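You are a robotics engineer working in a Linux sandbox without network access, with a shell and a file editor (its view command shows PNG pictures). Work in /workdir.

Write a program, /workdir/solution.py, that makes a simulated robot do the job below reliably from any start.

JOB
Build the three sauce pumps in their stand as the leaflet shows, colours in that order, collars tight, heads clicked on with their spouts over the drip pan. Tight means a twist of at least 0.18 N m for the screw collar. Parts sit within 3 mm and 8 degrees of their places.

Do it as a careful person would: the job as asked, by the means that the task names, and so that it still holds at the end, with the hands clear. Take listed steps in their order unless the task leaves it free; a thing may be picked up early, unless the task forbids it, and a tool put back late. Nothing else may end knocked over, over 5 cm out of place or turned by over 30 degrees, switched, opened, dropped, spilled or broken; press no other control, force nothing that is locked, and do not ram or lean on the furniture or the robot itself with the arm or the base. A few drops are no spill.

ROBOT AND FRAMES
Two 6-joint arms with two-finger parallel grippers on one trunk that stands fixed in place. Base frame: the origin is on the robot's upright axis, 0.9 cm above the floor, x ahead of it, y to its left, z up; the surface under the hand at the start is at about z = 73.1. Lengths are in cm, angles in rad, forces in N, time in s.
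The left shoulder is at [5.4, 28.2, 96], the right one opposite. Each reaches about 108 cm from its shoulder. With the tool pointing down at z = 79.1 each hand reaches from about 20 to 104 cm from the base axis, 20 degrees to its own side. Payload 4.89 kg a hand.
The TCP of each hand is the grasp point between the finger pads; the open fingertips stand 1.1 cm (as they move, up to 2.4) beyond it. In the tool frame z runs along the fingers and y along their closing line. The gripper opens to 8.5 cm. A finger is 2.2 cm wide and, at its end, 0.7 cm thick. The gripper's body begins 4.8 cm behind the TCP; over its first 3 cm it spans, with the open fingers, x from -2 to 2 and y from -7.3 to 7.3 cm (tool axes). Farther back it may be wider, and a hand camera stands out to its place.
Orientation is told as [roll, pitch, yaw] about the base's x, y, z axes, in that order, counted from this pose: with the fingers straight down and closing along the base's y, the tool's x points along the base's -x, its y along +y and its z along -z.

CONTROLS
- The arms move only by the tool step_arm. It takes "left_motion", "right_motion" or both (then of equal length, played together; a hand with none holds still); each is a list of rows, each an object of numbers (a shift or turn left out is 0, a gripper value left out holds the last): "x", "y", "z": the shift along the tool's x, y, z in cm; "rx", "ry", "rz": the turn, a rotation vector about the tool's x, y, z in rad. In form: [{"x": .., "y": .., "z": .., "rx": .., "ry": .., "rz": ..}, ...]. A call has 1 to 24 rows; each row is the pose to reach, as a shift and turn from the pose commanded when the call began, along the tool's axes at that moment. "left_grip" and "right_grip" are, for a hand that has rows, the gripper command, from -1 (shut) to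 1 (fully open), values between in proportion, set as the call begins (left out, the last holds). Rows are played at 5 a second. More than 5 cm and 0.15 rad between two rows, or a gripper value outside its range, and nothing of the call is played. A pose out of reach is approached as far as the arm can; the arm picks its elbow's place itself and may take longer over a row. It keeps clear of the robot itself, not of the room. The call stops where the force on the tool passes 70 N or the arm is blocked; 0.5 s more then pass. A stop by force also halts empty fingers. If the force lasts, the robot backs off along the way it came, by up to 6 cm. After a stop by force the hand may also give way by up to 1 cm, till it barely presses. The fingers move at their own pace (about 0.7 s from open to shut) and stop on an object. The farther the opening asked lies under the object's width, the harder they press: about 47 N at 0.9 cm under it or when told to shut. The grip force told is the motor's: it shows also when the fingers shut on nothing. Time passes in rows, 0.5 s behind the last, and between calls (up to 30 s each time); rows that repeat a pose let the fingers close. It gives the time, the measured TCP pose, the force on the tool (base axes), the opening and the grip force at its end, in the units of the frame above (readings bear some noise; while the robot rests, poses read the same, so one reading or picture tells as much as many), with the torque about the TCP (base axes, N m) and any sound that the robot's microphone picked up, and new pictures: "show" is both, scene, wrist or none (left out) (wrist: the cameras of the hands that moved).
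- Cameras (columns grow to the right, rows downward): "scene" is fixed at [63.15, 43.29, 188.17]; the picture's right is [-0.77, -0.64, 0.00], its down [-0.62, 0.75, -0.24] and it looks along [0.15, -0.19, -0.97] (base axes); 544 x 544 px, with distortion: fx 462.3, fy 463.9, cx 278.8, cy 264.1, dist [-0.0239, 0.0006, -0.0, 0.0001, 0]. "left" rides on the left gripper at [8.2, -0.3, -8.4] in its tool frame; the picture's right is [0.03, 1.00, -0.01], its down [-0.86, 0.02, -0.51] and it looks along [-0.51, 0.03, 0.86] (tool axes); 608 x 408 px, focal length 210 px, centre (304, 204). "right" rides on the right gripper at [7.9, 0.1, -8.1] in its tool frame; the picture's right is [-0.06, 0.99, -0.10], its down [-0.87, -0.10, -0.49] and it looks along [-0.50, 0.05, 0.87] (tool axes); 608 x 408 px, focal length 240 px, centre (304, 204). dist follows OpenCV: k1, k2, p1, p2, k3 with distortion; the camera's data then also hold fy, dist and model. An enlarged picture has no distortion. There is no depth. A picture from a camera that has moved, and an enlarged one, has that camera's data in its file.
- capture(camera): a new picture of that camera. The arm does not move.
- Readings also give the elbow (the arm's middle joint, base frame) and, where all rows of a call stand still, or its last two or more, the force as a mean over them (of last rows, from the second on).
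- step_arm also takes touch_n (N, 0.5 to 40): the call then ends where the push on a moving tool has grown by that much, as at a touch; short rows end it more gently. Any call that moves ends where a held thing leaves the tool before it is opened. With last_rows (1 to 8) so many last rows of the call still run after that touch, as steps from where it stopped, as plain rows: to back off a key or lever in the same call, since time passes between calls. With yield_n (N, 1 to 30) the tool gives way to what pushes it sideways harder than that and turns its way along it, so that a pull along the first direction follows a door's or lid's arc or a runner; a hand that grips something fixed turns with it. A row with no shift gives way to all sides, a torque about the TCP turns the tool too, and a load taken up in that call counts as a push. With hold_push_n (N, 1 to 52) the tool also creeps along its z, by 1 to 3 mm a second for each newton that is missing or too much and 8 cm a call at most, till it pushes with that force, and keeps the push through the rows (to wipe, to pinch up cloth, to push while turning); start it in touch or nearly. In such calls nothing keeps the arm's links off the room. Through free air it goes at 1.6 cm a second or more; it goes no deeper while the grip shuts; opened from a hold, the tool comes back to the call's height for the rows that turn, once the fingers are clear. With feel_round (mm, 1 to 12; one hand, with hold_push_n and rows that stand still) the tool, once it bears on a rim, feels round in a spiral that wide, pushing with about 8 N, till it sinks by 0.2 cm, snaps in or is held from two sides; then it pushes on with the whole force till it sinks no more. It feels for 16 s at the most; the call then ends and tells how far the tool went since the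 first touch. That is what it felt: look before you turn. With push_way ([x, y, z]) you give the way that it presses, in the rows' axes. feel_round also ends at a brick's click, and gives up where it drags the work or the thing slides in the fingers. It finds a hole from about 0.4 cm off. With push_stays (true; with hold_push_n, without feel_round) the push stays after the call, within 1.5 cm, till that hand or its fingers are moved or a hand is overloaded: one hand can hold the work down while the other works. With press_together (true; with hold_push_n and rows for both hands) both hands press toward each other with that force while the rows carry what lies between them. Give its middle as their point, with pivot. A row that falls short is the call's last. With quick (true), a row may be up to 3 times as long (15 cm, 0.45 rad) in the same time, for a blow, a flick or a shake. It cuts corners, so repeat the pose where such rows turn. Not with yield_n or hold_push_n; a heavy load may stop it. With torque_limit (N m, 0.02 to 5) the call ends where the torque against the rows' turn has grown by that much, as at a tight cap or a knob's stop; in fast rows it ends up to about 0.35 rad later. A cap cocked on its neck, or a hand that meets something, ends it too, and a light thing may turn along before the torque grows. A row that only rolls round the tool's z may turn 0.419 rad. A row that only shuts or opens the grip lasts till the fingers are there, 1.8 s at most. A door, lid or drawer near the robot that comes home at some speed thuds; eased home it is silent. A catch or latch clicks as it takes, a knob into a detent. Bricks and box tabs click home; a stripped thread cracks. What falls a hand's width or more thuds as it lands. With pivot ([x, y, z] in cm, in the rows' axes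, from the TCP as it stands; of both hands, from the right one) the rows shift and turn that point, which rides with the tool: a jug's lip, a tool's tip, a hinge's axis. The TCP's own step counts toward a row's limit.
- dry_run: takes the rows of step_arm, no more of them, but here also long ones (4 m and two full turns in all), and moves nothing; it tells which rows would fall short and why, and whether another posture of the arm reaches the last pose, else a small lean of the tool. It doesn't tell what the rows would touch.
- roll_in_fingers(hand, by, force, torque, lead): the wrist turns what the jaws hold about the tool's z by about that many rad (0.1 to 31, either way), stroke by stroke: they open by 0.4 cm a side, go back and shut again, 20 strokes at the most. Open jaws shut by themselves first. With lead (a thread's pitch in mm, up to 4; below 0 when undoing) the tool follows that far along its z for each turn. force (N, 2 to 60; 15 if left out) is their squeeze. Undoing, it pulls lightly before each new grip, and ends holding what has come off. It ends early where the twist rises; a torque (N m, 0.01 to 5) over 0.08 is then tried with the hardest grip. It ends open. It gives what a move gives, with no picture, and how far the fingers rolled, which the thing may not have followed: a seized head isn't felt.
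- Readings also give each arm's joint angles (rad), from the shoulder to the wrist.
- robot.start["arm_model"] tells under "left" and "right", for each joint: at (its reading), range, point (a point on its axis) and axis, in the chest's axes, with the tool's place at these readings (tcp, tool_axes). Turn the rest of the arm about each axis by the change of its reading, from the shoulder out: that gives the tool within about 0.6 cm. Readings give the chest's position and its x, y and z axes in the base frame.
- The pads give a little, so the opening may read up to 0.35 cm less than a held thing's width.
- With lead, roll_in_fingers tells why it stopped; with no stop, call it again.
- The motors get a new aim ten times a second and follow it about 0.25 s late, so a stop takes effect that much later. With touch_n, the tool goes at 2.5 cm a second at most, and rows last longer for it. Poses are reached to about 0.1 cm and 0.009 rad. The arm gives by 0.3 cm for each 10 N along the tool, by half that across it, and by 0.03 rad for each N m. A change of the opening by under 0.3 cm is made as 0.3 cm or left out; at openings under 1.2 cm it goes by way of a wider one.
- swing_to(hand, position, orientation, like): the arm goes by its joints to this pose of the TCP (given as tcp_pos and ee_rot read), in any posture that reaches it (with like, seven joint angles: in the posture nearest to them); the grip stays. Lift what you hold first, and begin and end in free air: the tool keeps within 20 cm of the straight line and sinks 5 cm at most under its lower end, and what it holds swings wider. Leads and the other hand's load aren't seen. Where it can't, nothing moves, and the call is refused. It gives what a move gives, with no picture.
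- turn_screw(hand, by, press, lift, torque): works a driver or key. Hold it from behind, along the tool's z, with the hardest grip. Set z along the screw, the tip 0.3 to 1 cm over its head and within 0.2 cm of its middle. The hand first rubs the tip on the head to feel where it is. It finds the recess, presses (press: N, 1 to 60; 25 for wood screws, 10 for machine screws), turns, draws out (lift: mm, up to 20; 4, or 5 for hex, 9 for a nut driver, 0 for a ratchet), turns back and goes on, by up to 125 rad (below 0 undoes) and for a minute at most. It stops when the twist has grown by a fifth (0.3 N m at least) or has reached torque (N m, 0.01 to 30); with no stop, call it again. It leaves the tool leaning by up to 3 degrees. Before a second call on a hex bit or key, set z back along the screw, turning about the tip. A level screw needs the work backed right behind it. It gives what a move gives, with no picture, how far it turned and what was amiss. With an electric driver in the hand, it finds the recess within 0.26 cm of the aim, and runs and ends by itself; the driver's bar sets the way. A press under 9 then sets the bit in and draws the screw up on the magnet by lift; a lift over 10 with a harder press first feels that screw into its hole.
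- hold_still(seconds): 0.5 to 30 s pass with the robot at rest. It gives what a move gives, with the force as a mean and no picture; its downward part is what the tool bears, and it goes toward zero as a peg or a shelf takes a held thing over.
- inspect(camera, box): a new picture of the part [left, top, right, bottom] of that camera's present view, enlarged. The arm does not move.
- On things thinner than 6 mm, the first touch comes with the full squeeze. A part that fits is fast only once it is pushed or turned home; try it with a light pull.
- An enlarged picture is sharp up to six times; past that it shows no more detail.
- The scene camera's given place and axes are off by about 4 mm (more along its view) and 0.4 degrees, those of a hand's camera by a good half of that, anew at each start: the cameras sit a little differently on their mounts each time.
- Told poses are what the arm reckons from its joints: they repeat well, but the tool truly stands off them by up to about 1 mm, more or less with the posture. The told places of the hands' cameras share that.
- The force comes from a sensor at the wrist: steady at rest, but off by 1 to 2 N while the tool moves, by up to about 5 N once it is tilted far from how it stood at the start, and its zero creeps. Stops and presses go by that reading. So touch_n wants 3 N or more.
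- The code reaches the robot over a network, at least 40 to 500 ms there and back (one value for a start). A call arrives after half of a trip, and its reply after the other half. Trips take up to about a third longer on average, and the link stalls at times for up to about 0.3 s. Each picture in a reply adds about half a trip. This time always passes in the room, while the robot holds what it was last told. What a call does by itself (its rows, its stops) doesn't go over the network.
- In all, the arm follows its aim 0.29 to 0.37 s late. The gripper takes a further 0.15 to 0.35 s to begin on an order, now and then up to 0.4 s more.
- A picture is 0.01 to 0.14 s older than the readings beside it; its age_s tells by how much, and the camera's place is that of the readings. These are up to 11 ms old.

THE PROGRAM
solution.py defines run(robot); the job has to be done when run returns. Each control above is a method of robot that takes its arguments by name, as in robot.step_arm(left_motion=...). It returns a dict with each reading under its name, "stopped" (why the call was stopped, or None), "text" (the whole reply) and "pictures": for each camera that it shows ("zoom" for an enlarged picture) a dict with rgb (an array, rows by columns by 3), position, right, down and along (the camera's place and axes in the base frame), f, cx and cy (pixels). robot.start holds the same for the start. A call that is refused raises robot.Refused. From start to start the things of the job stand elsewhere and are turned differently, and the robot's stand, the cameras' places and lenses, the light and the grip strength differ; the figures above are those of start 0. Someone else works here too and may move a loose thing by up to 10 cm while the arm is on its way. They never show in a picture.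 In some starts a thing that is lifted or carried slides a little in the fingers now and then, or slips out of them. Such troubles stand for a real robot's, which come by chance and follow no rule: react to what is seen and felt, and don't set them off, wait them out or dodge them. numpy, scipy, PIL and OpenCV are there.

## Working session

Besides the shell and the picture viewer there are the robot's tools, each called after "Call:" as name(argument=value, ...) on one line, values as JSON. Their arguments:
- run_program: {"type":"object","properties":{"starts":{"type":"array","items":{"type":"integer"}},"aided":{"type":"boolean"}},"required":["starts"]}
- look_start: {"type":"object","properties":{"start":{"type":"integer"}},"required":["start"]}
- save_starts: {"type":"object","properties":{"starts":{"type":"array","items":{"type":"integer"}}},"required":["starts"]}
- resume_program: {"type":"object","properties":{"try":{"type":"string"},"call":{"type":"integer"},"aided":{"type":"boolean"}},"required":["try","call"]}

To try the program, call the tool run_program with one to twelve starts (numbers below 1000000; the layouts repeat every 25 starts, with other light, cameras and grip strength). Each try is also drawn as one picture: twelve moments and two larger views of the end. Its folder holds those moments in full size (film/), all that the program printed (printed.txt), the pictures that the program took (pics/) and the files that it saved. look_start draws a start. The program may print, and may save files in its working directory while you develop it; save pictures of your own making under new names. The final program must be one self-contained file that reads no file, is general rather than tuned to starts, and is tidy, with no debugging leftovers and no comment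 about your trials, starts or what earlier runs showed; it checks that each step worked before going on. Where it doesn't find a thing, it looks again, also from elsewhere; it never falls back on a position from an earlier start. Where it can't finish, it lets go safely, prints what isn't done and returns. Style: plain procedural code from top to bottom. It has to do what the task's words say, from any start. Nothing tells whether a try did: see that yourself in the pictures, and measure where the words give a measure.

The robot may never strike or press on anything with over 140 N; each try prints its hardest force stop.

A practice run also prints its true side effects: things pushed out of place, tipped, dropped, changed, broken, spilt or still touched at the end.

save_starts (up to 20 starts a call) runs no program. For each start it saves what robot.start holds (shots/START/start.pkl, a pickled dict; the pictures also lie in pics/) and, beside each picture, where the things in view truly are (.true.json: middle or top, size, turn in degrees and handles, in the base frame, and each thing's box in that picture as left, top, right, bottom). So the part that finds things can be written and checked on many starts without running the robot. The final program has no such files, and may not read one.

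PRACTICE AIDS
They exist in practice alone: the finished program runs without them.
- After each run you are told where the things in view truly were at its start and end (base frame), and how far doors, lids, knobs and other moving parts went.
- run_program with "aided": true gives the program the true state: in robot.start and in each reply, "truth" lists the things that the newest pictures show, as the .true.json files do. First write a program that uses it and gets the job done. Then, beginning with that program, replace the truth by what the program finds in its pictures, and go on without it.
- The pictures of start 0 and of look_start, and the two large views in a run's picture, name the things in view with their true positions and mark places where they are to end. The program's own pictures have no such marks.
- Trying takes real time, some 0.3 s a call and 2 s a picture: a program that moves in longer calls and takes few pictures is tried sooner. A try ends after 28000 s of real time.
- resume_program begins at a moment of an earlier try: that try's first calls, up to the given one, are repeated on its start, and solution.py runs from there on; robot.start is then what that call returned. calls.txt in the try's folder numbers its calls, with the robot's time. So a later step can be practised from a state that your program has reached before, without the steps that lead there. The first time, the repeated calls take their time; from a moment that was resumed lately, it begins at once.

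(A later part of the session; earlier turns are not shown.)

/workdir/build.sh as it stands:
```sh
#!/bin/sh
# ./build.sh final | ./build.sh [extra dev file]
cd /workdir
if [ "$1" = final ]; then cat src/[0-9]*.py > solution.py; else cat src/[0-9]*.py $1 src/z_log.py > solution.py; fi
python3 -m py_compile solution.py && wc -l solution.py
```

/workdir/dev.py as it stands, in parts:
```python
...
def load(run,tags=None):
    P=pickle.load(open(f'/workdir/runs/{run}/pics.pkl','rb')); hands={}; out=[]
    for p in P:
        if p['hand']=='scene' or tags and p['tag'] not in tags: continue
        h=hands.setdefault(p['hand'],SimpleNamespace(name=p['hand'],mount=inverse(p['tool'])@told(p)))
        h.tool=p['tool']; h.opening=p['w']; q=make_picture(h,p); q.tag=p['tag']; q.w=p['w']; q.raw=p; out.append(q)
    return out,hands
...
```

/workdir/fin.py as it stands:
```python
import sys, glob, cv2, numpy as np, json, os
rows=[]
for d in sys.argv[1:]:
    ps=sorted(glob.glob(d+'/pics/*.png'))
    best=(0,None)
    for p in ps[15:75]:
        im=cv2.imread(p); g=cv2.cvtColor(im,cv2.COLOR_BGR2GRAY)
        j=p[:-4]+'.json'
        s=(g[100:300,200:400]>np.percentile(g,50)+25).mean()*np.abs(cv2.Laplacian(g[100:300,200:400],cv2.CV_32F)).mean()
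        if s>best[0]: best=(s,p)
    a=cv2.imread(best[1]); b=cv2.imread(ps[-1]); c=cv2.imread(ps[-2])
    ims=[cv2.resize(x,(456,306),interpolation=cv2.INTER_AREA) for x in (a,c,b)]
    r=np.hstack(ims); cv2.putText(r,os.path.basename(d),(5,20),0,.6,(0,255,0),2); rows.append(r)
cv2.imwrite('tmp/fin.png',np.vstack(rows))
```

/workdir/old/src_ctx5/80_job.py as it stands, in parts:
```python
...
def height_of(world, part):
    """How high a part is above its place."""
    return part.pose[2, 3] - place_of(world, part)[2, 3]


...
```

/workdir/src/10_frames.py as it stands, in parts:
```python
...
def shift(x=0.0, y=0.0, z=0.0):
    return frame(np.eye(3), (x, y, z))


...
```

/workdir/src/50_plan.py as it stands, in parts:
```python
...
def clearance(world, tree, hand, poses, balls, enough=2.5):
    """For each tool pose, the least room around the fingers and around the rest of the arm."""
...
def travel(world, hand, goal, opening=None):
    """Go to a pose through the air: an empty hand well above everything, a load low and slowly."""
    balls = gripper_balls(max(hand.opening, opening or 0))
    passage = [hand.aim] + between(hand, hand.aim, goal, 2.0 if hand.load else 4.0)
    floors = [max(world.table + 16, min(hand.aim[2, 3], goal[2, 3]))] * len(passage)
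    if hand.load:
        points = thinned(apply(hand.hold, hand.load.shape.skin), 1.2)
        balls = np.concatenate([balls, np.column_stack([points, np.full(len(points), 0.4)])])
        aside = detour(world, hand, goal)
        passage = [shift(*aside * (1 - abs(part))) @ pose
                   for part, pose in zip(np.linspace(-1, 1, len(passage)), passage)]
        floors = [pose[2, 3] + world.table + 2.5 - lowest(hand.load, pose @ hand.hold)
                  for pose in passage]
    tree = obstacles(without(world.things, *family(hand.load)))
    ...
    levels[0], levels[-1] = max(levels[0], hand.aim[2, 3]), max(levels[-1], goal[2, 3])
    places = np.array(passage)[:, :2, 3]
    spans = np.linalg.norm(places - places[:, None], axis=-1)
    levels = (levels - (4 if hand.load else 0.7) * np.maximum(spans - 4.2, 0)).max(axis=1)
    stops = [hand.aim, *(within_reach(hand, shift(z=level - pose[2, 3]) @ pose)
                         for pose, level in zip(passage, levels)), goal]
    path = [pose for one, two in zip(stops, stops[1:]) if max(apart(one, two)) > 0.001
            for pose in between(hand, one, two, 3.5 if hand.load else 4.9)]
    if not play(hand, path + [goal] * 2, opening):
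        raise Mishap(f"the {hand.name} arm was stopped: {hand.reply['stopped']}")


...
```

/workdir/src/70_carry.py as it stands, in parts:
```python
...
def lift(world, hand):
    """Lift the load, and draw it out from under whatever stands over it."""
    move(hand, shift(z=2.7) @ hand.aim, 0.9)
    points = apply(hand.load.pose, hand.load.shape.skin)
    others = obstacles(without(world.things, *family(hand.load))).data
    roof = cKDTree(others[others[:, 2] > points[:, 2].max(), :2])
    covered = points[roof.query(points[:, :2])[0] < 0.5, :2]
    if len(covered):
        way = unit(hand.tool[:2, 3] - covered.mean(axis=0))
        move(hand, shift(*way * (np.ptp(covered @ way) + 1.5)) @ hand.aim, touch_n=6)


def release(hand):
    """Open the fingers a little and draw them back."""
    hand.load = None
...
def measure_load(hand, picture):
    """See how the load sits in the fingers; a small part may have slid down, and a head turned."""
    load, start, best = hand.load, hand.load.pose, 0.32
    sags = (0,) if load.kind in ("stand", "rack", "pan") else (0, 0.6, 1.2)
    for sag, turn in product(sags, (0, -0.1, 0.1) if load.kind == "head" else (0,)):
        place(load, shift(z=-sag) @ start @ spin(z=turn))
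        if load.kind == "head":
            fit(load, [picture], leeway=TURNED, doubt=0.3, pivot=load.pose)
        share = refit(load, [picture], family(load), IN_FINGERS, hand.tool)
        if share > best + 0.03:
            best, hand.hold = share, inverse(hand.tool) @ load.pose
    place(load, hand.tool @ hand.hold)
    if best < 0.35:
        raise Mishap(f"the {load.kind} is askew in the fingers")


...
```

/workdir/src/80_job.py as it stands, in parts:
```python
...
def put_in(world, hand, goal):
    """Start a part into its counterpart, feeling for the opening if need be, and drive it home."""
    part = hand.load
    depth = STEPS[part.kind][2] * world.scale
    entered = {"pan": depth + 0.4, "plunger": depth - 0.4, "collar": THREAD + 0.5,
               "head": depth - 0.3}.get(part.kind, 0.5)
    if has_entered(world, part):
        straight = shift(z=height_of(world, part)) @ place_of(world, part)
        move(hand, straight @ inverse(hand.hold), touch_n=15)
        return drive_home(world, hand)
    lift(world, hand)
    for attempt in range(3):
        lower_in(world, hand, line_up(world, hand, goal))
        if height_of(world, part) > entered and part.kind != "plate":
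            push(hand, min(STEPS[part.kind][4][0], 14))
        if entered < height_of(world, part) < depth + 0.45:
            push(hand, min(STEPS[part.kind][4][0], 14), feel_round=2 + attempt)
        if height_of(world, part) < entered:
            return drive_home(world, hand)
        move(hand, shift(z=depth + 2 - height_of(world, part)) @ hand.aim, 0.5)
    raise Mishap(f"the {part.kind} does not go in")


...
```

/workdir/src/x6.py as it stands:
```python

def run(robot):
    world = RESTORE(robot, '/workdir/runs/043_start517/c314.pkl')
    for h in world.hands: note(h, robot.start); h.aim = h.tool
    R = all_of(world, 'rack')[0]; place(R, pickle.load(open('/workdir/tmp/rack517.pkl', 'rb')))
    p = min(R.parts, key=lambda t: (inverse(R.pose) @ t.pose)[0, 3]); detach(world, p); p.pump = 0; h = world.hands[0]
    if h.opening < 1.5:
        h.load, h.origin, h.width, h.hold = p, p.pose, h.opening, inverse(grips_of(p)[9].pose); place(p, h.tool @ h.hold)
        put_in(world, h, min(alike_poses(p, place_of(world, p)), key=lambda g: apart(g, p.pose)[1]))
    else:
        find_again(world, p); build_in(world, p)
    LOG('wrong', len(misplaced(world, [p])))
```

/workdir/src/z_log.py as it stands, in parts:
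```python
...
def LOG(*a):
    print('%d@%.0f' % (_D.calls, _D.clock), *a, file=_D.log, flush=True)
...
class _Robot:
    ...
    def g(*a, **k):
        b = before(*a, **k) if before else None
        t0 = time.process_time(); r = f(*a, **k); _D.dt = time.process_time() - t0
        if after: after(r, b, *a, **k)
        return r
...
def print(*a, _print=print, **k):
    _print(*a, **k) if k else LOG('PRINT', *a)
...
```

```bash
cd /workdir && python3 - <<'E'
def sub(p,a,b):
    s=open(p).read(); assert s.count(a)==1,(p,a); open(p,'w').write(s.replace(a,b))
sub('src/70_carry.py','''@ hand.aim, touch_n=6)


def release''','''@ hand.aim, touch_n=6)
        hand.origin = shift(z=-2.7) @ hand.load.pose


def release''')
sub('src/50_plan.py','''    if not play(hand, path + [goal] * 2, opening):
''','''    descent = np.array([shift(z=rise) @ goal for rise in np.arange(levels[-1] - goal[2, 3] + 0.1)])
    roofed = np.min(clearance(world, tree, hand, descent, balls, 0.5)) < 0
    if not play(hand, path + [goal] * 2, opening, **({"touch_n": 12} if roofed else {})):
''')
sub('src/50_plan.py','''    """Go to a pose through the air: an empty hand well above everything, a load low and slowly."""
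''','''    """Go to a pose through the air: an empty hand well above everything, a load low and slowly.

    Where something stands over the goal, the hand feels its way.
    """
''')
E
cat >> src/x6.py <<'E'

_play1 = play
def play(hand, poses, opening=None, **g):
    if g.get('touch_n') == 12: LOG('ROOFED')
    return _play1(hand, poses, opening, **g)
E
./build.sh src/x6.py
```

```text
2341 solution.py
```

Call:
resume_program(try="042_start517", call=307)

```text
start 517: the program ran to its end; ended at 1023 s after 38 calls; force stops 0; side effects: none; picture: runs/046_start517/film.png
truly, at the start (base frame, cm): pump stand middle [89.7, 26.4, 77.3], turned -179.0 degrees; pump bottle middle [75.3, 65.9, 80.2], turned -128.0 degrees; pump barrel middle [105.8, 40.8, 75.8], turned 24.0 degrees; pump plunger middle [90.3, 51.2, 78.9], turned 176.0 degrees; name plate middle [87.6, -22.5, 77.4], turned -99.0 degrees; pump bottle middle [76.9, 46.4, 80.2], turned 53.0 degrees; pump barrel middle [70.6, 37.3, 75.8], turned -31.0 degrees; pump plunger middle [91.0, 45.9, 78.9], turned -171.0 degrees; name plate middle [84.2, -21.9, 77.4], turned -99.0 degrees; pump bottle middle [81.4, 57.8, 80.2], turned -3.0 degrees; pump barrel middle [109.3, 50.9, 75.8], turned 90.0 degrees; pump plunger middle [91.8, 40.6, 78.9], turned 2.0 degrees; name plate middle [80.9, -21.4, 77.4], turned -99.0 degrees; drip pan middle [68.3, 14.8, 75.8], turned -98.0 degrees; screw collar middle [99.4, 2.8, 76.3], turned 138.0 degrees; pump head middle [82.4, 3.3, 76.1], turned -124.0 degrees
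truly, at the end (base frame, cm): pump stand middle [84.0, 22.0, 77.3], turned -90.0 degrees; pump bottle middle [87.4, 29.7, 81.0], turned -180.0 degrees; pump barrel middle [87.4, 22.0, 82.4], turned -104.0 degrees; pump plunger middle [102.4, 30.1, 75.5], turned 87.0 degrees; name plate middle [83.9, 29.8, 79.4], turned -90.0 degrees; pump bottle middle [87.5, 22.0, 81.0], turned 0.0 degrees; pump barrel middle [87.4, 29.6, 82.4], turned 18.0 degrees; pump plunger middle [82.3, 38.1, 78.9], turned -75.0 degrees; name plate middle [83.9, 22.0, 79.4], turned -90.0 degrees; pump bottle middle [87.4, 14.3, 81.0], turned 0.0 degrees; pump barrel middle [87.3, 14.4, 82.4], turned 57.0 degrees; pump plunger middle [87.6, 38.4, 78.9], turned 87.0 degrees; name plate middle [83.9, 14.3, 79.4], turned -90.0 degrees; drip pan middle [79.7, 22.0, 76.6], turned -90.0 degrees; screw collar middle [99.4, 2.8, 76.3], turned 138.0 degrees; pump head middle [82.4, 3.3, 76.1], turned -124.0 degrees
```

```bash
cd /workdir && ./build.sh final && grep -v "fit \|glimpses" runs/046_start517/log.txt | cut -c1-150 | head -44
```

```text
2231 solution.py
316@0 FIND AGAIN plunger
331@951 found again plunger [76.18 39.33 79.3 ] t120 y178
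331@951 PLAN plunger 7s [76.18 39.33 79.3 ] t120 y178 left w1.2 take [77.04 46.01 77.8 ] t118 y-76 leave [85.41 29.64 91.07] t120 y-178 
336@984   grasped w 1.17/1.16
341@996   held plunger 0.34 d [ 0.33 -0.02 -0.06] 1.3deg [87.32 29.64 90.58] t1 y74
341@996   held plunger 0.36 d [-0.36 -0.01  0.37] 3.5deg [88.38 29.72 90.37] t3 y74
341@996   held plunger 0.30 d [-0.12 -0.02  0.28] 2.3deg [88.08 29.7  89.6 ] t2 y74
343@998   held plunger 0.38 d [ 0.15 -0.02  0.  ] 1.3deg [87.3  29.61 90.59] t1 y74
343@998   held plunger 0.15 d [ 0.09 -0.02 -0.02] 0.7deg [87.37 29.61 90.06] t1 y74
343@998   held plunger 0.26 d [ 0.47 -0.06 -0.19] 4.5deg [86.7  29.55 89.25] t5 y74
345@1007   lowered plunger -0.57
346@1009   pushed 20  -2.99 F17 clicks 0
352@1023   seat plunger 0.08 d [ 0.    0.06 -0.1 ] 0.0deg [87.45 29.74 84.4 ] t0 y74
352@1023 wrong 1
352@1023 cpu 35
```

View /workdir/runs/045_start517/pics/../o339.jpg

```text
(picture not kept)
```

```bash
cd /workdir && python3 - <<'E'
import pickle,glob,re,numpy as np
res=pickle.load(open('tmp/t25.pkl','rb'))
for kind in('plunger','barrel','collar','head','bottle','plate','pan'):
    s=sorted(round(max(t[1] for t in r[3][0]),2) for r in res if r[2]==kind)
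    h=sorted(float(x) for f in glob.glob('runs/0[234]*/log.txt') for x in re.findall(r'lowered %s\w? (-?[\d.]+)'%kind,open(f).read()))
    print(kind,'shares',[float(x) for x in s[:6]],'lowered',len(h),h[:6])
E
```

```text
plunger shares [0.58, 0.67, 0.68, 0.68, 0.7, 0.72] lowered 142 [-0.57, 2.68, 2.72, 2.72, 2.75, 2.75]
barrel shares [0.58, 0.66, 0.67, 0.67, 0.67, 0.67] lowered 141 [-0.01, -0.0, 0.01, 0.01, 0.02, 0.03]
collar shares [0.57, 0.58, 0.62, 0.64, 0.64, 0.64] lowered 130 [0.63, 0.64, 0.65, 0.67, 0.67, 0.69]
head shares [0.58, 0.62, 0.63, 0.64, 0.65, 0.66] lowered 114 [0.85, 0.88, 0.89, 0.99, 1.01, 1.04]
bottle shares [0.65, 0.67, 0.67, 0.69, 0.69, 0.69] lowered 146 [-0.09, -0.07, -0.04, -0.04, -0.03, -0.03]
plate shares [0.77, 0.78, 0.79, 0.79, 0.8, 0.8] lowered 150 [-0.15, -0.14, -0.14, -0.09, -0.08, -0.06]
pan shares [0.61, 0.66, 0.69, 0.69, 0.71, 0.71] lowered 47 [-0.48, -0.45, -0.41, -0.4, -0.36, -0.35]
```

```bash
cd /workdir && python3 - <<'E'
def sub(p,a,b):
    s=open(p).read(); assert s.count(a)==1,(p,a); open(p,'w').write(s.replace(a,b))
p='src/70_carry.py'
sub(p,'''    load, start, best = hand.load, hand.load.pose, 0.32
    sags = (0,) if load.kind in ("stand", "rack", "pan") else (0, 0.6, 1.2)
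''','''    load, start = hand.load, hand.load.pose
    sags, poor = ((0,), 0.32) if load.kind in ("stand", "rack", "pan") else ((0, 0.6, 1.2), 0.43)
    best = poor
''')
sub(p,'    if best < 0.35:\n','    if best == poor:\n')
sub('src/80_job.py','''        if height_of(world, part) < entered:
''','''        missed = height_of(world, part) < -0.5 and part.kind != "pan"
        if height_of(world, part) < entered and not missed:
''')
E
./build.sh src/x6.py
```

```text
2343 solution.py
```

Call:
resume_program(try="042_start517", call=307)

```text
start 517: the program ran to its end; ended at 1128 s after 66 calls; force stops 0; side effects: none; picture: runs/047_start517/film.png
truly, at the start (base frame, cm): pump stand middle [89.7, 26.4, 77.3], turned -179.0 degrees; pump bottle middle [75.3, 65.9, 80.2], turned -128.0 degrees; pump barrel middle [105.8, 40.8, 75.8], turned 24.0 degrees; pump plunger middle [90.3, 51.2, 78.9], turned 176.0 degrees; name plate middle [87.6, -22.5, 77.4], turned -99.0 degrees; pump bottle middle [76.9, 46.4, 80.2], turned 53.0 degrees; pump barrel middle [70.6, 37.3, 75.8], turned -31.0 degrees; pump plunger middle [91.0, 45.9, 78.9], turned -171.0 degrees; name plate middle [84.2, -21.9, 77.4], turned -99.0 degrees; pump bottle middle [81.4, 57.8, 80.2], turned -3.0 degrees; pump barrel middle [109.3, 50.9, 75.8], turned 90.0 degrees; pump plunger middle [91.8, 40.6, 78.9], turned 2.0 degrees; name plate middle [80.9, -21.4, 77.4], turned -99.0 degrees; drip pan middle [68.3, 14.8, 75.8], turned -98.0 degrees; screw collar middle [99.4, 2.8, 76.3], turned 138.0 degrees; pump head middle [82.4, 3.3, 76.1], turned -124.0 degrees
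truly, at the end (base frame, cm): pump stand middle [84.0, 22.0, 77.3], turned -90.0 degrees; pump bottle middle [87.5, 29.7, 81.0], turned 180.0 degrees; pump barrel middle [87.4, 22.0, 82.4], turned -104.0 degrees; pump plunger middle [87.4, 29.7, 88.0], turned -160.0 degrees; name plate middle [83.9, 29.8, 79.4], turned -90.0 degrees; pump bottle middle [87.5, 22.0, 81.0], turned 0.0 degrees; pump barrel middle [87.4, 29.7, 82.4], turned 18.0 degrees; pump plunger middle [80.3, 41.5, 78.9], turned -99.0 degrees; name plate middle [83.9, 22.0, 79.4], turned -90.0 degrees; pump bottle middle [87.4, 14.3, 81.0], turned 0.0 degrees; pump barrel middle [87.3, 14.4, 82.4], turned 57.0 degrees; pump plunger middle [85.5, 41.6, 78.9], turned 80.0 degrees; name plate middle [83.9, 14.3, 79.4], turned -90.0 degrees; drip pan middle [79.7, 22.0, 76.6], turned -90.0 degrees; screw collar middle [99.4, 2.8, 76.3], turned 138.0 degrees; pump head middle [82.4, 3.3, 76.1], turned -124.0 degrees
```

```bash
cd /workdir && ./build.sh final && grep -v "fit \|glimpses" runs/047_start517/log.txt | cut -c1-150 | head -44
```

```text
2233 solution.py
316@0 FIND AGAIN plunger
329@943 found again plunger [76.18 39.32 79.29] t119 y178
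329@943 PLAN plunger 7s [76.18 39.32 79.29] t119 y178 left w1.2 take [76.88 46.03 77.87] t120 y-81 leave [85.42 29.9  91.07] t120 y175 
334@977   grasped w 1.17/1.16
339@990   held plunger 0.38 d [ 0.37 -0.01 -0.21] 2.2deg [87.   29.72 90.6 ] t2 y73
339@990   held plunger 0.36 d [-0.19 -0.02 -0.01] 1.3deg [87.71 29.63 90.38] t1 y73
339@990   held plunger 0.22 d [-0.16 -0.03 -0.01] 1.3deg [87.69 29.61 89.75] t1 y73
339@990 PRINT the plunger is askew in the fingers; trying again
339@990    state [85.5  29.93 97.38] t120 y174 F [ 1.   0.7 -1. ] M [-0.05, 0.0, -0.16] w 1.11 
339@990 ROOFED
340@1003 PRINT the left arm was stopped: stopped in row 23 (left hand): the force on the tool changed by as much as was asked; the commanded pose now 
342@1008 FIND AGAIN plunger
356@1057 found again plunger [77.04 44.11 85.55] t91 y172
356@1057 PLAN plunger 2s [77.04 44.11 85.55] t91 y172 left w1.2 take [78.05 51.4  86.44] t134 y-98 leave [86.46 29.56 91.84] t135 y-172 
363@1088   sunk 0.12
364@1091   grasped w 1.11/1.16
367@1098   held plunger 0.79 d [-0.01 -0.02 -0.06] 0.5deg [87.48 29.67 90.77] t1 y98
367@1098   held plunger 0.86 d [-0.52 -0.03 -0.16] 1.1deg [87.74 29.72 90.59] t1 y97
367@1098   held plunger 0.05 d [ 0.23 -0.02 -0.04] 2.2deg [87.18 29.61 89.39] t2 y98
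369@1100   held plunger 0.84 d [-0.01 -0.    0.  ] 0.3deg [87.48 29.68 90.79] t1 y98
369@1100   held plunger 0.84 d [-0.46 -0.01 -0.39] 0.9deg [87.47 29.68 90.78] t1 y98
369@1100   held plunger 0.40 d [ 0.51 -0.02  0.16] 2.6deg [87.07 29.55 89.11] t3 y99
370@1105   lowered plunger 2.98
371@1108   pushed 14  2.29 F10 clicks 0
372@1110   pushed 20  0.67 F11 clicks 0
373@1112   pushed 20  -0.07 F19 clicks 0
374@1115   pushed 20  -0.06 F19 clicks 0
380@1128   seat plunger 0.70 d [-0.07 -0.03 -0.04] 0.0deg [87.44 29.7  84.46] t0 y98
380@1128 wrong 0
380@1128 cpu 64
```

```bash
cd /workdir && md5sum solution.py && cp solution.py /tmp/sol_before.py && ./build.sh final && md5sum solution.py && cp solution.py old/final_v4.py && wc -l solution.py && awk 'length>100' solution.py | wc -l && grep -n -i -E "truth|debug|pickle|open\(|imwrite|\.save|start [0-9]|run [0-9]|trial" solution.py | head -20; python3 -m pyflakes solution.py 2>&1 | head; ls runs | tail -5
```

```text
b34ae6faed3ccb86416814233e47017b  solution.py
2233 solution.py
b34ae6faed3ccb86416814233e47017b  solution.py
2233 solution.py
0
1036:    trials = [new_thing(world, kind, pose)
1039:    rated = [(match(world, thing, pictures, leeway=LOOSE, **own_size), thing) for thing in trials]
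1427:    trials = []
1432:            trials.append((share, bottle.pose[2, 3], bottle.shape.scale))
1433:    share, world.table, world.scale = max(trials, default=(0, None, world.scale))
1522:        trial = among(world, [*world.things, *plates, block])
1524:            slide(trial, thing, pictures)
1525:        share, block.parts = min(match(trial, plate, pictures) for plate in plates), plates
1639:    trial, rest = twin(thing), among(world, without(world.things, *family(thing)))
1640:    scene = among(world, rest.things + family(trial))
1642:    rated, distinct = rate_poses(scene, trial, poses, pictures), []
1647:            rated += rate_poses(scene, trial, poses, pictures)
1657:        trial = twin(thing)
1658:        place(trial, pose)
1659:        closer = looks(among(world, without(world.things, thing) + family(trial)),
1660:                       middle_of(trial), thing.shape.size + 2, 3, distance=24, slants=(0.4, 0.7))
1661:        for share, better in glimpses(world, thing, [pose], closer, around(middle_of(trial), 4)):
python3.13: No module named pyflakes
043_start517
044_start517
045_start517
046_start517
047_start517
```

```bash
cd /workdir && diff old/final_v3.py solution.py
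```

```text
10a11
> from itertools import product
927c928
< def tumbled(world, thing, pictures, area, seeds):
---
> def tumbled(world, thing, clue, pictures, area, seeds):
930a932
>     clue is the thing itself or a piece of it, whose tint tells where to try.
933c935
<     centre, probes = shape.skin.mean(axis=0), random.choice(shape.skin, 24, replace=False)
---
>     centre, probes = clue.shape.skin.mean(axis=0), random.choice(clue.shape.skin, 24, replace=False)
935c937
<     grains, hints = zip(*(strangeness(world, picture, thing.tint) for picture in pictures))
---
>     grains, hints = zip(*(strangeness(world, picture, clue.tint) for picture in pictures))
1297c1299,1302
<     """Go to a pose through the air: an empty hand well above everything, a load low and slowly."""
---
>     """Go to a pose through the air: an empty hand well above everything, a load low and slowly.
> 
>     Where something stands over the goal, the hand feels its way.
>     """
1323c1328,1330
<     if not play(hand, path + [goal] * 2, opening):
---
>     descent = np.array([shift(z=rise) @ goal for rise in np.arange(levels[-1] - goal[2, 3] + 0.1)])
>     roofed = np.min(clearance(world, tree, hand, descent, balls, 0.5)) < 0
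>     if not play(hand, path + [goal] * 2, opening, **({"touch_n": 12} if roofed else {})):
1636,1638c1643,1647
<     if thing.kind in STEPS and all(share < 0.76 for share, _ in rated):
<         poses = tumbled(rest, thing, pictures, area, guesses + [pose for _, pose in rated])
<         rated += rate_poses(scene, trial, poses, pictures)
---
>     for clue in [thing] + [new_thing(world, "seal", thing.pose)] * (thing.kind == "plunger"):
>         if thing.kind in STEPS and all(share < 0.76 for share, _ in rated):
>             seeds = guesses + [pose for _, pose in rated]
>             poses = tumbled(rest, thing, clue, pictures, area, seeds)
>             rated += rate_poses(scene, trial, poses, pictures)
1775a1785
>         hand.origin = shift(z=-2.7) @ hand.load.pose
1786,1789c1796,1801
<     """See how the load sits in the fingers; a head may also have turned about its own axis."""
<     load, start, best = hand.load, hand.load.pose, 0.32
<     for turn in (0, -0.1, 0.1) if load.kind == "head" else (0,):
<         place(load, start @ spin(z=turn))
---
>     """See how the load sits in the fingers; a small part may have slid down, and a head turned."""
>     load, start = hand.load, hand.load.pose
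>     sags, poor = ((0,), 0.32) if load.kind in ("stand", "rack", "pan") else ((0, 0.6, 1.2), 0.43)
>     best = poor
>     for sag, turn in product(sags, (0, -0.1, 0.1) if load.kind == "head" else (0,)):
>         place(load, shift(z=-sag) @ start @ spin(z=turn))
1796c1808
<     if best < 0.35:
---
>     if best == poor:
2011c2023,2024
<         if height_of(world, part) < entered:
---
>         missed = height_of(world, part) < -0.5 and part.kind != "pan"
>         if height_of(world, part) < entered and not missed:
```

Call:
run_program(starts=[617,621,622,624,609,607])

```text
start 617: the program ran to its end; ended at 1547 s after 480 calls; force stops 0; side effects: none; picture: runs/048_start617/film.png
truly, at the start (base frame, cm): pump stand middle [89.7, 26.4, 77.3], turned -179.0 degrees; pump bottle middle [75.3, 65.9, 80.2], turned -128.0 degrees; pump barrel middle [105.8, 40.8, 75.8], turned 24.0 degrees; pump plunger middle [90.3, 51.2, 78.9], turned 176.0 degrees; name plate middle [87.6, -22.5, 77.4], turned -99.0 degrees; pump bottle middle [76.9, 46.4, 80.2], turned 53.0 degrees; pump barrel middle [70.6, 37.3, 75.8], turned -31.0 degrees; pump plunger middle [91.0, 45.9, 78.9], turned -171.0 degrees; name plate middle [84.2, -21.9, 77.4], turned -99.0 degrees; pump bottle middle [81.4, 57.8, 80.2], turned -3.0 degrees; pump barrel middle [109.3, 50.9, 75.8], turned 90.0 degrees; pump plunger middle [91.8, 40.6, 78.9], turned 2.0 degrees; name plate middle [80.9, -21.4, 77.4], turned -99.0 degrees; drip pan middle [68.3, 14.8, 75.8], turned -98.0 degrees; screw collar middle [99.4, 2.8, 76.3], turned 138.0 degrees; pump head middle [82.4, 3.3, 76.1], turned -124.0 degrees
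truly, at the end (base frame, cm): pump stand middle [84.0, 22.1, 77.3], turned -90.0 degrees; pump bottle middle [87.5, 29.8, 81.0], turned -180.0 degrees; name plate middle [83.9, 29.8, 79.4], turned -90.0 degrees; pump bottle middle [87.5, 22.1, 81.0], turned 0.0 degrees; pump barrel middle [87.5, 29.8, 82.4], turned 19.0 degrees; pump plunger middle [87.5, 22.0, 88.0], turned -178.0 degrees; name plate middle [84.0, 22.1, 79.4], turned -91.0 degrees; pump bottle middle [87.5, 14.4, 81.0], turned 0.0 degrees; pump plunger middle [87.5, 14.4, 88.0], turned 158.0 degrees; name plate middle [84.0, 14.2, 79.4], turned -89.0 degrees; drip pan middle [79.7, 22.1, 76.6], turned -90.0 degrees; screw collar middle [87.5, 14.4, 86.7], turned -50.0 degrees; pump head middle [84.5, 29.8, 91.8], turned -90.0 degrees; screw collar middle [87.5, 29.8, 86.7], turned -54.0 degrees; pump head middle [84.5, 22.0, 91.8], turned -89.0 degrees; screw collar middle [87.5, 22.1, 86.7], turned 72.0 degrees
the head is not where it was seen; trying again
The three pumps are built.

start 621: the program ran to its end; ended at 1732 s after 503 calls; force stops 0; side effects: none; picture: runs/048_start621/film.png
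truly, at the start (base frame, cm): pump stand middle [87.6, 22.0, 77.0], turned 177.0 degrees; pump bottle middle [108.6, 65.2, 79.9], turned 53.0 degrees; pump barrel middle [87.6, 73.6, 75.5], turned -26.0 degrees; pump plunger middle [85.7, 58.4, 78.6], turned 70.0 degrees; name plate middle [95.2, -12.6, 77.1], turned -88.0 degrees; pump bottle middle [66.3, 51.2, 79.9], turned 34.0 degrees; pump barrel middle [89.0, 62.7, 80.3], turned -144.0 degrees; pump plunger middle [85.9, 53.1, 78.6], turned 161.0 degrees; name plate middle [91.9, -12.7, 77.1], turned -88.0 degrees; pump bottle middle [80.2, 36.1, 79.9], turned -17.0 degrees; pump barrel middle [98.5, 42.9, 75.5], turned 160.0 degrees; pump plunger middle [86.1, 47.9, 78.6], turned -31.0 degrees; name plate middle [88.6, -12.8, 77.1], turned -88.0 degrees; drip pan middle [68.8, 27.2, 75.5], turned -102.0 degrees; screw collar middle [81.2, -26.1, 76.0], turned 73.0 degrees; pump head middle [63.8, -14.6, 75.9], turned -22.0 degrees
truly, at the end (base frame, cm): pump stand middle [76.1, 16.0, 77.0], turned -90.0 degrees; pump bottle middle [79.6, 23.6, 80.6], turned 89.0 degrees; pump plunger middle [79.5, 8.3, 87.6], turned 54.0 degrees; name plate middle [76.1, 23.6, 79.1], turned -91.0 degrees; pump bottle middle [79.6, 16.0, 80.6], turned -1.0 degrees; pump plunger middle [79.5, 16.0, 87.6], turned 146.0 degrees; name plate middle [76.1, 16.0, 79.1], turned -91.0 degrees; pump bottle middle [79.5, 8.3, 80.6], turned -90.0 degrees; name plate middle [76.0, 8.4, 79.1], turned -91.0 degrees; drip pan middle [71.9, 16.0, 76.3], turned 89.0 degrees; screw collar middle [79.6, 23.6, 86.2], turned 137.0 degrees; pump head middle [76.7, 23.7, 91.3], turned -92.0 degrees; screw collar middle [79.5, 8.3, 86.2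], turned 48.0 degrees; pump head middle [76.5, 16.1, 91.2], turned -92.0 degrees; screw collar middle [79.6, 16.0, 86.2], turned -56.0 degrees; pump head middle [76.6, 8.4, 91.3], turned -92.0 degrees
The three pumps are built.

start 622: the program ran to its end; ended at 1690 s after 492 calls; force stops 0; side effects: none; picture: runs/048_start622/film.png
truly, at the start (base frame, cm): pump stand middle [92.7, 20.1, 75.8], turned 91.0 degrees; pump bottle middle [72.1, 57.8, 78.8], turned 54.0 degrees; pump barrel middle [71.2, 46.3, 74.3], turned -74.0 degrees; pump plunger middle [87.5, 56.9, 77.5], turned 69.0 degrees; name plate middle [100.1, -19.9, 76.0], turned -108.0 degrees; pump bottle middle [114.1, 40.7, 78.8], turned -59.0 degrees; pump barrel middle [80.9, 46.3, 74.3], turned -1.0 degrees; pump plunger middle [88.2, 51.5, 77.5], turned 154.0 degrees; name plate middle [96.8, -18.8, 76.0], turned -108.0 degrees; pump bottle middle [65.3, 36.3, 78.8], turned 1.0 degrees; pump barrel middle [78.1, 25.4, 74.3], turned 21.0 degrees; pump plunger middle [88.9, 46.1, 77.5], turned 99.0 degrees; name plate middle [93.5, -17.6, 76.0], turned -107.0 degrees; drip pan middle [70.8, 20.1, 74.3], turned -93.0 degrees; screw collar middle [63.7, 12.9, 74.8], turned -37.0 degrees; pump head middle [82.9, -11.6, 74.6], turned -91.0 degrees
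truly, at the end (base frame, cm): pump stand middle [79.8, 18.0, 75.8], turned -89.0 degrees; pump bottle middle [83.3, 26.0, 79.6], turned 1.0 degrees; pump plunger middle [83.6, 10.1, 86.9], turned 54.0 degrees; name plate middle [79.6, 25.9, 78.0], turned -88.0 degrees; pump bottle middle [83.4, 18.1, 79.6], turned 2.0 degrees; pump plunger middle [83.3, 18.1, 86.9], turned 146.0 degrees; name plate middle [79.7, 18.0, 78.0], turned -89.0 degrees; pump bottle middle [83.5, 10.1, 79.6], turned -89.0 degrees; pump barrel middle [83.5, 10.2, 81.1], turned 21.0 degrees; pump plunger middle [83.3, 26.0, 86.9], turned 84.0 degrees; name plate middle [79.8, 10.1, 78.0], turned -89.0 degrees; drip pan middle [75.3, 18.0, 75.1], turned 90.0 degrees; screw collar middle [83.3, 26.0, 85.5], turned 55.0 degrees; pump head middle [80.2, 26.0, 90.8], turned -90.0 degrees; screw collar middle [83.4, 18.1, 85.5], turned 19.0 degrees; pump head middle [80.3, 18.1, 90.8], turned -90.0 degrees
the barrel slipped out of the fingers; trying again
The three pumps are built.

start 624: the program ran to its end; ended at 1654 s after 508 calls; force stops 0; side effects: none; picture: runs/048_start624/film.png
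truly, at the start (base frame, cm): pump stand middle [91.4, 18.2, 75.6], turned -94.0 degrees; pump bottle middle [91.9, 64.1, 78.5], turned 54.0 degrees; pump barrel middle [94.9, 35.2, 74.1], turned 93.0 degrees; pump plunger middle [91.2, 54.7, 77.2], turned -176.0 degrees; name plate middle [89.6, -17.6, 75.8], turned -90.0 degrees; pump bottle middle [77.0, 44.0, 78.5], turned -99.0 degrees; pump barrel middle [68.8, 24.2, 74.1], turned 14.0 degrees; pump plunger middle [90.8, 49.5, 77.2], turned 165.0 degrees; name plate middle [92.9, -16.9, 75.8], turned -90.0 degrees; pump bottle middle [83.3, 39.3, 78.5], turned -101.0 degrees; pump barrel middle [91.8, 40.6, 78.5], turned -110.0 degrees; pump plunger middle [90.5, 44.2, 77.2], turned -81.0 degrees; name plate middle [86.2, -15.3, 75.8], turned -92.0 degrees; drip pan middle [77.9, 21.4, 74.1], turned -86.0 degrees; screw collar middle [69.5, 10.4, 74.6], turned -133.0 degrees; pump head middle [71.1, -17.7, 74.5], turned 27.0 degrees
truly, at the end (base frame, cm): pump stand middle [82.0, 16.0, 75.6], turned -90.0 degrees; pump bottle middle [85.4, 23.7, 79.3], turned 1.0 degrees; name plate middle [81.9, 23.7, 77.7], turned -89.0 degrees; pump bottle middle [85.5, 16.0, 79.3], turned -91.0 degrees; pump barrel middle [85.4, 16.0, 80.7], turned 95.0 degrees; pump plunger middle [85.4, 16.0, 86.3], turned 166.0 degrees; name plate middle [81.9, 15.9, 77.7], turned -90.0 degrees; pump bottle middle [85.5, 8.3, 79.3], turned -179.0 degrees; pump plunger middle [85.5, 23.7, 86.3], turned -77.0 degrees; name plate middle [81.9, 8.2, 77.7], turned -90.0 degrees; drip pan middle [77.7, 16.0, 74.9], turned -90.0 degrees; screw collar middle [85.4, 23.7, 85.0], turned 175.0 degrees; pump head middle [82.5, 23.7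, 90.1], turned -90.0 degrees; screw collar middle [85.5, 16.0, 85.0], turned -174.0 degrees; pump head middle [82.4, 16.0, 90.1], turned -91.0 degrees; screw collar middle [85.5, 8.3, 85.0], turned -112.0 degrees
The three pumps are built.

start 609: the program ran to its end; ended at 2238 s after 653 calls; force stops 0; side effects: none; picture: runs/048_start609/film.png
truly, at the start (base frame, cm): pump stand middle [89.7, 17.7, 77.0], turned -77.0 degrees; pump bottle middle [76.5, 59.9, 79.8], turned 126.0 degrees; pump barrel middle [107.1, 52.9, 75.8], turned 88.0 degrees; pump plunger middle [95.6, 53.8, 78.6], turned 66.0 degrees; name plate middle [91.4, -20.1, 77.1], turned -103.0 degrees; pump bottle middle [100.1, 34.4, 79.8], turned 176.0 degrees; pump barrel middle [74.3, 68.3, 75.5], turned 102.0 degrees; pump plunger middle [94.5, 48.8, 78.6], turned -47.0 degrees; name plate middle [88.0, -20.0, 77.1], turned -104.0 degrees; pump bottle middle [98.0, 65.3, 79.8], turned -92.0 degrees; pump barrel middle [88.1, 36.6, 75.5], turned 100.0 degrees; pump plunger middle [93.5, 43.7, 78.6], turned 116.0 degrees; name plate middle [94.4, -21.6, 77.1], turned -104.0 degrees; drip pan middle [73.4, 30.3, 75.5], turned -86.0 degrees; screw collar middle [85.3, 0.9, 76.1], turned -169.0 degrees; pump head middle [74.2, -17.4, 75.9], turned -68.0 degrees
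truly, at the end (base frame, cm): pump stand middle [81.8, 17.8, 77.0], turned -90.0 degrees; pump bottle middle [85.2, 25.4, 80.6], turned 90.0 degrees; name plate middle [81.8, 25.4, 79.0], turned -90.0 degrees; pump bottle middle [85.2, 17.8, 80.6], turned 179.0 degrees; pump plunger middle [85.2, 17.8, 87.4], turned -3.0 degrees; name plate middle [81.8, 17.9, 79.0], turned -90.0 degrees; pump bottle middle [85.2, 10.3, 80.6], turned -90.0 degrees; pump plunger middle [85.2, 10.3, 87.4], turned 171.0 degrees; name plate middle [81.8, 10.3, 79.0], turned 90.0 degrees; drip pan middle [77.6, 17.7, 76.3], turned -90.0 degrees; screw collar middle [85.2, 17.8, 86.1], turned -119.0 degrees; pump head middle [82.3, 25.2, 91.1], turned -88.0 degrees; screw collar middle [85.2, 10.3, 86.1], turned 99.0 degrees; pump head middle [82.3, 17.8, 91.1], turned -90.0 degrees; screw collar middle [85.2, 25.4, 86.1], turned -113.0 degrees; pump head middle [82.3, 10.3, 91.0], turned -90.0 degrees
a plate is not home; trying again
the plate is not where it was seen; trying again
The three pumps are built.

start 607: the program ran to its end; ended at 1604 s after 509 calls; force stops 0; side effects: none; picture: runs/048_start607/film.png
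truly, at the start (base frame, cm): pump stand middle [86.7, 22.9, 77.4], turned 15.0 degrees; pump bottle middle [72.7, 56.2, 80.4], turned -124.0 degrees; pump barrel middle [96.8, 53.9, 76.1], turned -49.0 degrees; pump plunger middle [87.3, 58.3, 79.1], turned -80.0 degrees; name plate middle [95.4, -12.5, 77.6], turned -80.0 degrees; pump bottle middle [87.3, 71.2, 80.4], turned 4.0 degrees; pump barrel middle [90.6, 63.7, 75.9], turned -111.0 degrees; pump plunger middle [86.9, 52.9, 79.1], turned 165.0 degrees; name plate middle [91.9, -13.1, 77.6], turned -80.0 degrees; pump bottle middle [83.6, 36.9, 80.4], turned -66.0 degrees; pump barrel middle [106.1, 47.2, 75.9], turned 60.0 degrees; pump plunger middle [86.5, 47.4, 79.1], turned 23.0 degrees; name plate middle [88.5, -13.7, 77.6], turned -80.0 degrees; drip pan middle [66.5, 17.0, 75.9], turned -93.0 degrees; screw collar middle [65.2, -8.7, 76.4], turned 68.0 degrees; pump head middle [75.6, -10.7, 76.2], turned -78.0 degrees
truly, at the end (base frame, cm): pump stand middle [82.0, 16.0, 77.4], turned -90.0 degrees; pump bottle middle [85.6, 23.9, 81.2], turned 178.0 degrees; pump plunger middle [85.6, 8.0, 88.4], turned -120.0 degrees; name plate middle [81.9, 23.9, 79.5], turned -90.0 degrees; pump bottle middle [85.6, 15.9, 81.2], turned -2.0 degrees; pump plunger middle [85.6, 16.0, 88.4], turned 154.0 degrees; name plate middle [81.9, 16.1, 79.5], turned -90.0 degrees; pump bottle middle [85.6, 8.0, 81.2], turned -92.0 degrees; name plate middle [81.9, 8.1, 79.5], turned -90.0 degrees; drip pan middle [77.6, 16.0, 76.7], turned -90.0 degrees; screw collar middle [85.6, 23.9, 87.0], turned 145.0 degrees; pump head middle [82.5, 23.8, 92.3], turned -90.0 degrees; screw collar middle [85.6, 15.9,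 87.0], turned -149.0 degrees; pump head middle [82.5, 16.0, 92.2], turned -90.0 degrees; screw collar middle [85.6, 8.0, 87.0], turned -27.0 degrees; pump head middle [82.5, 8.1, 92.3], turned -91.0 degrees
the barrel is not where it was seen; trying again
The three pumps are built.
```

```bash
cd /workdir && python3 fin.py runs/048_start617 runs/048_start621 runs/048_start609
```

```text
(no output)
```

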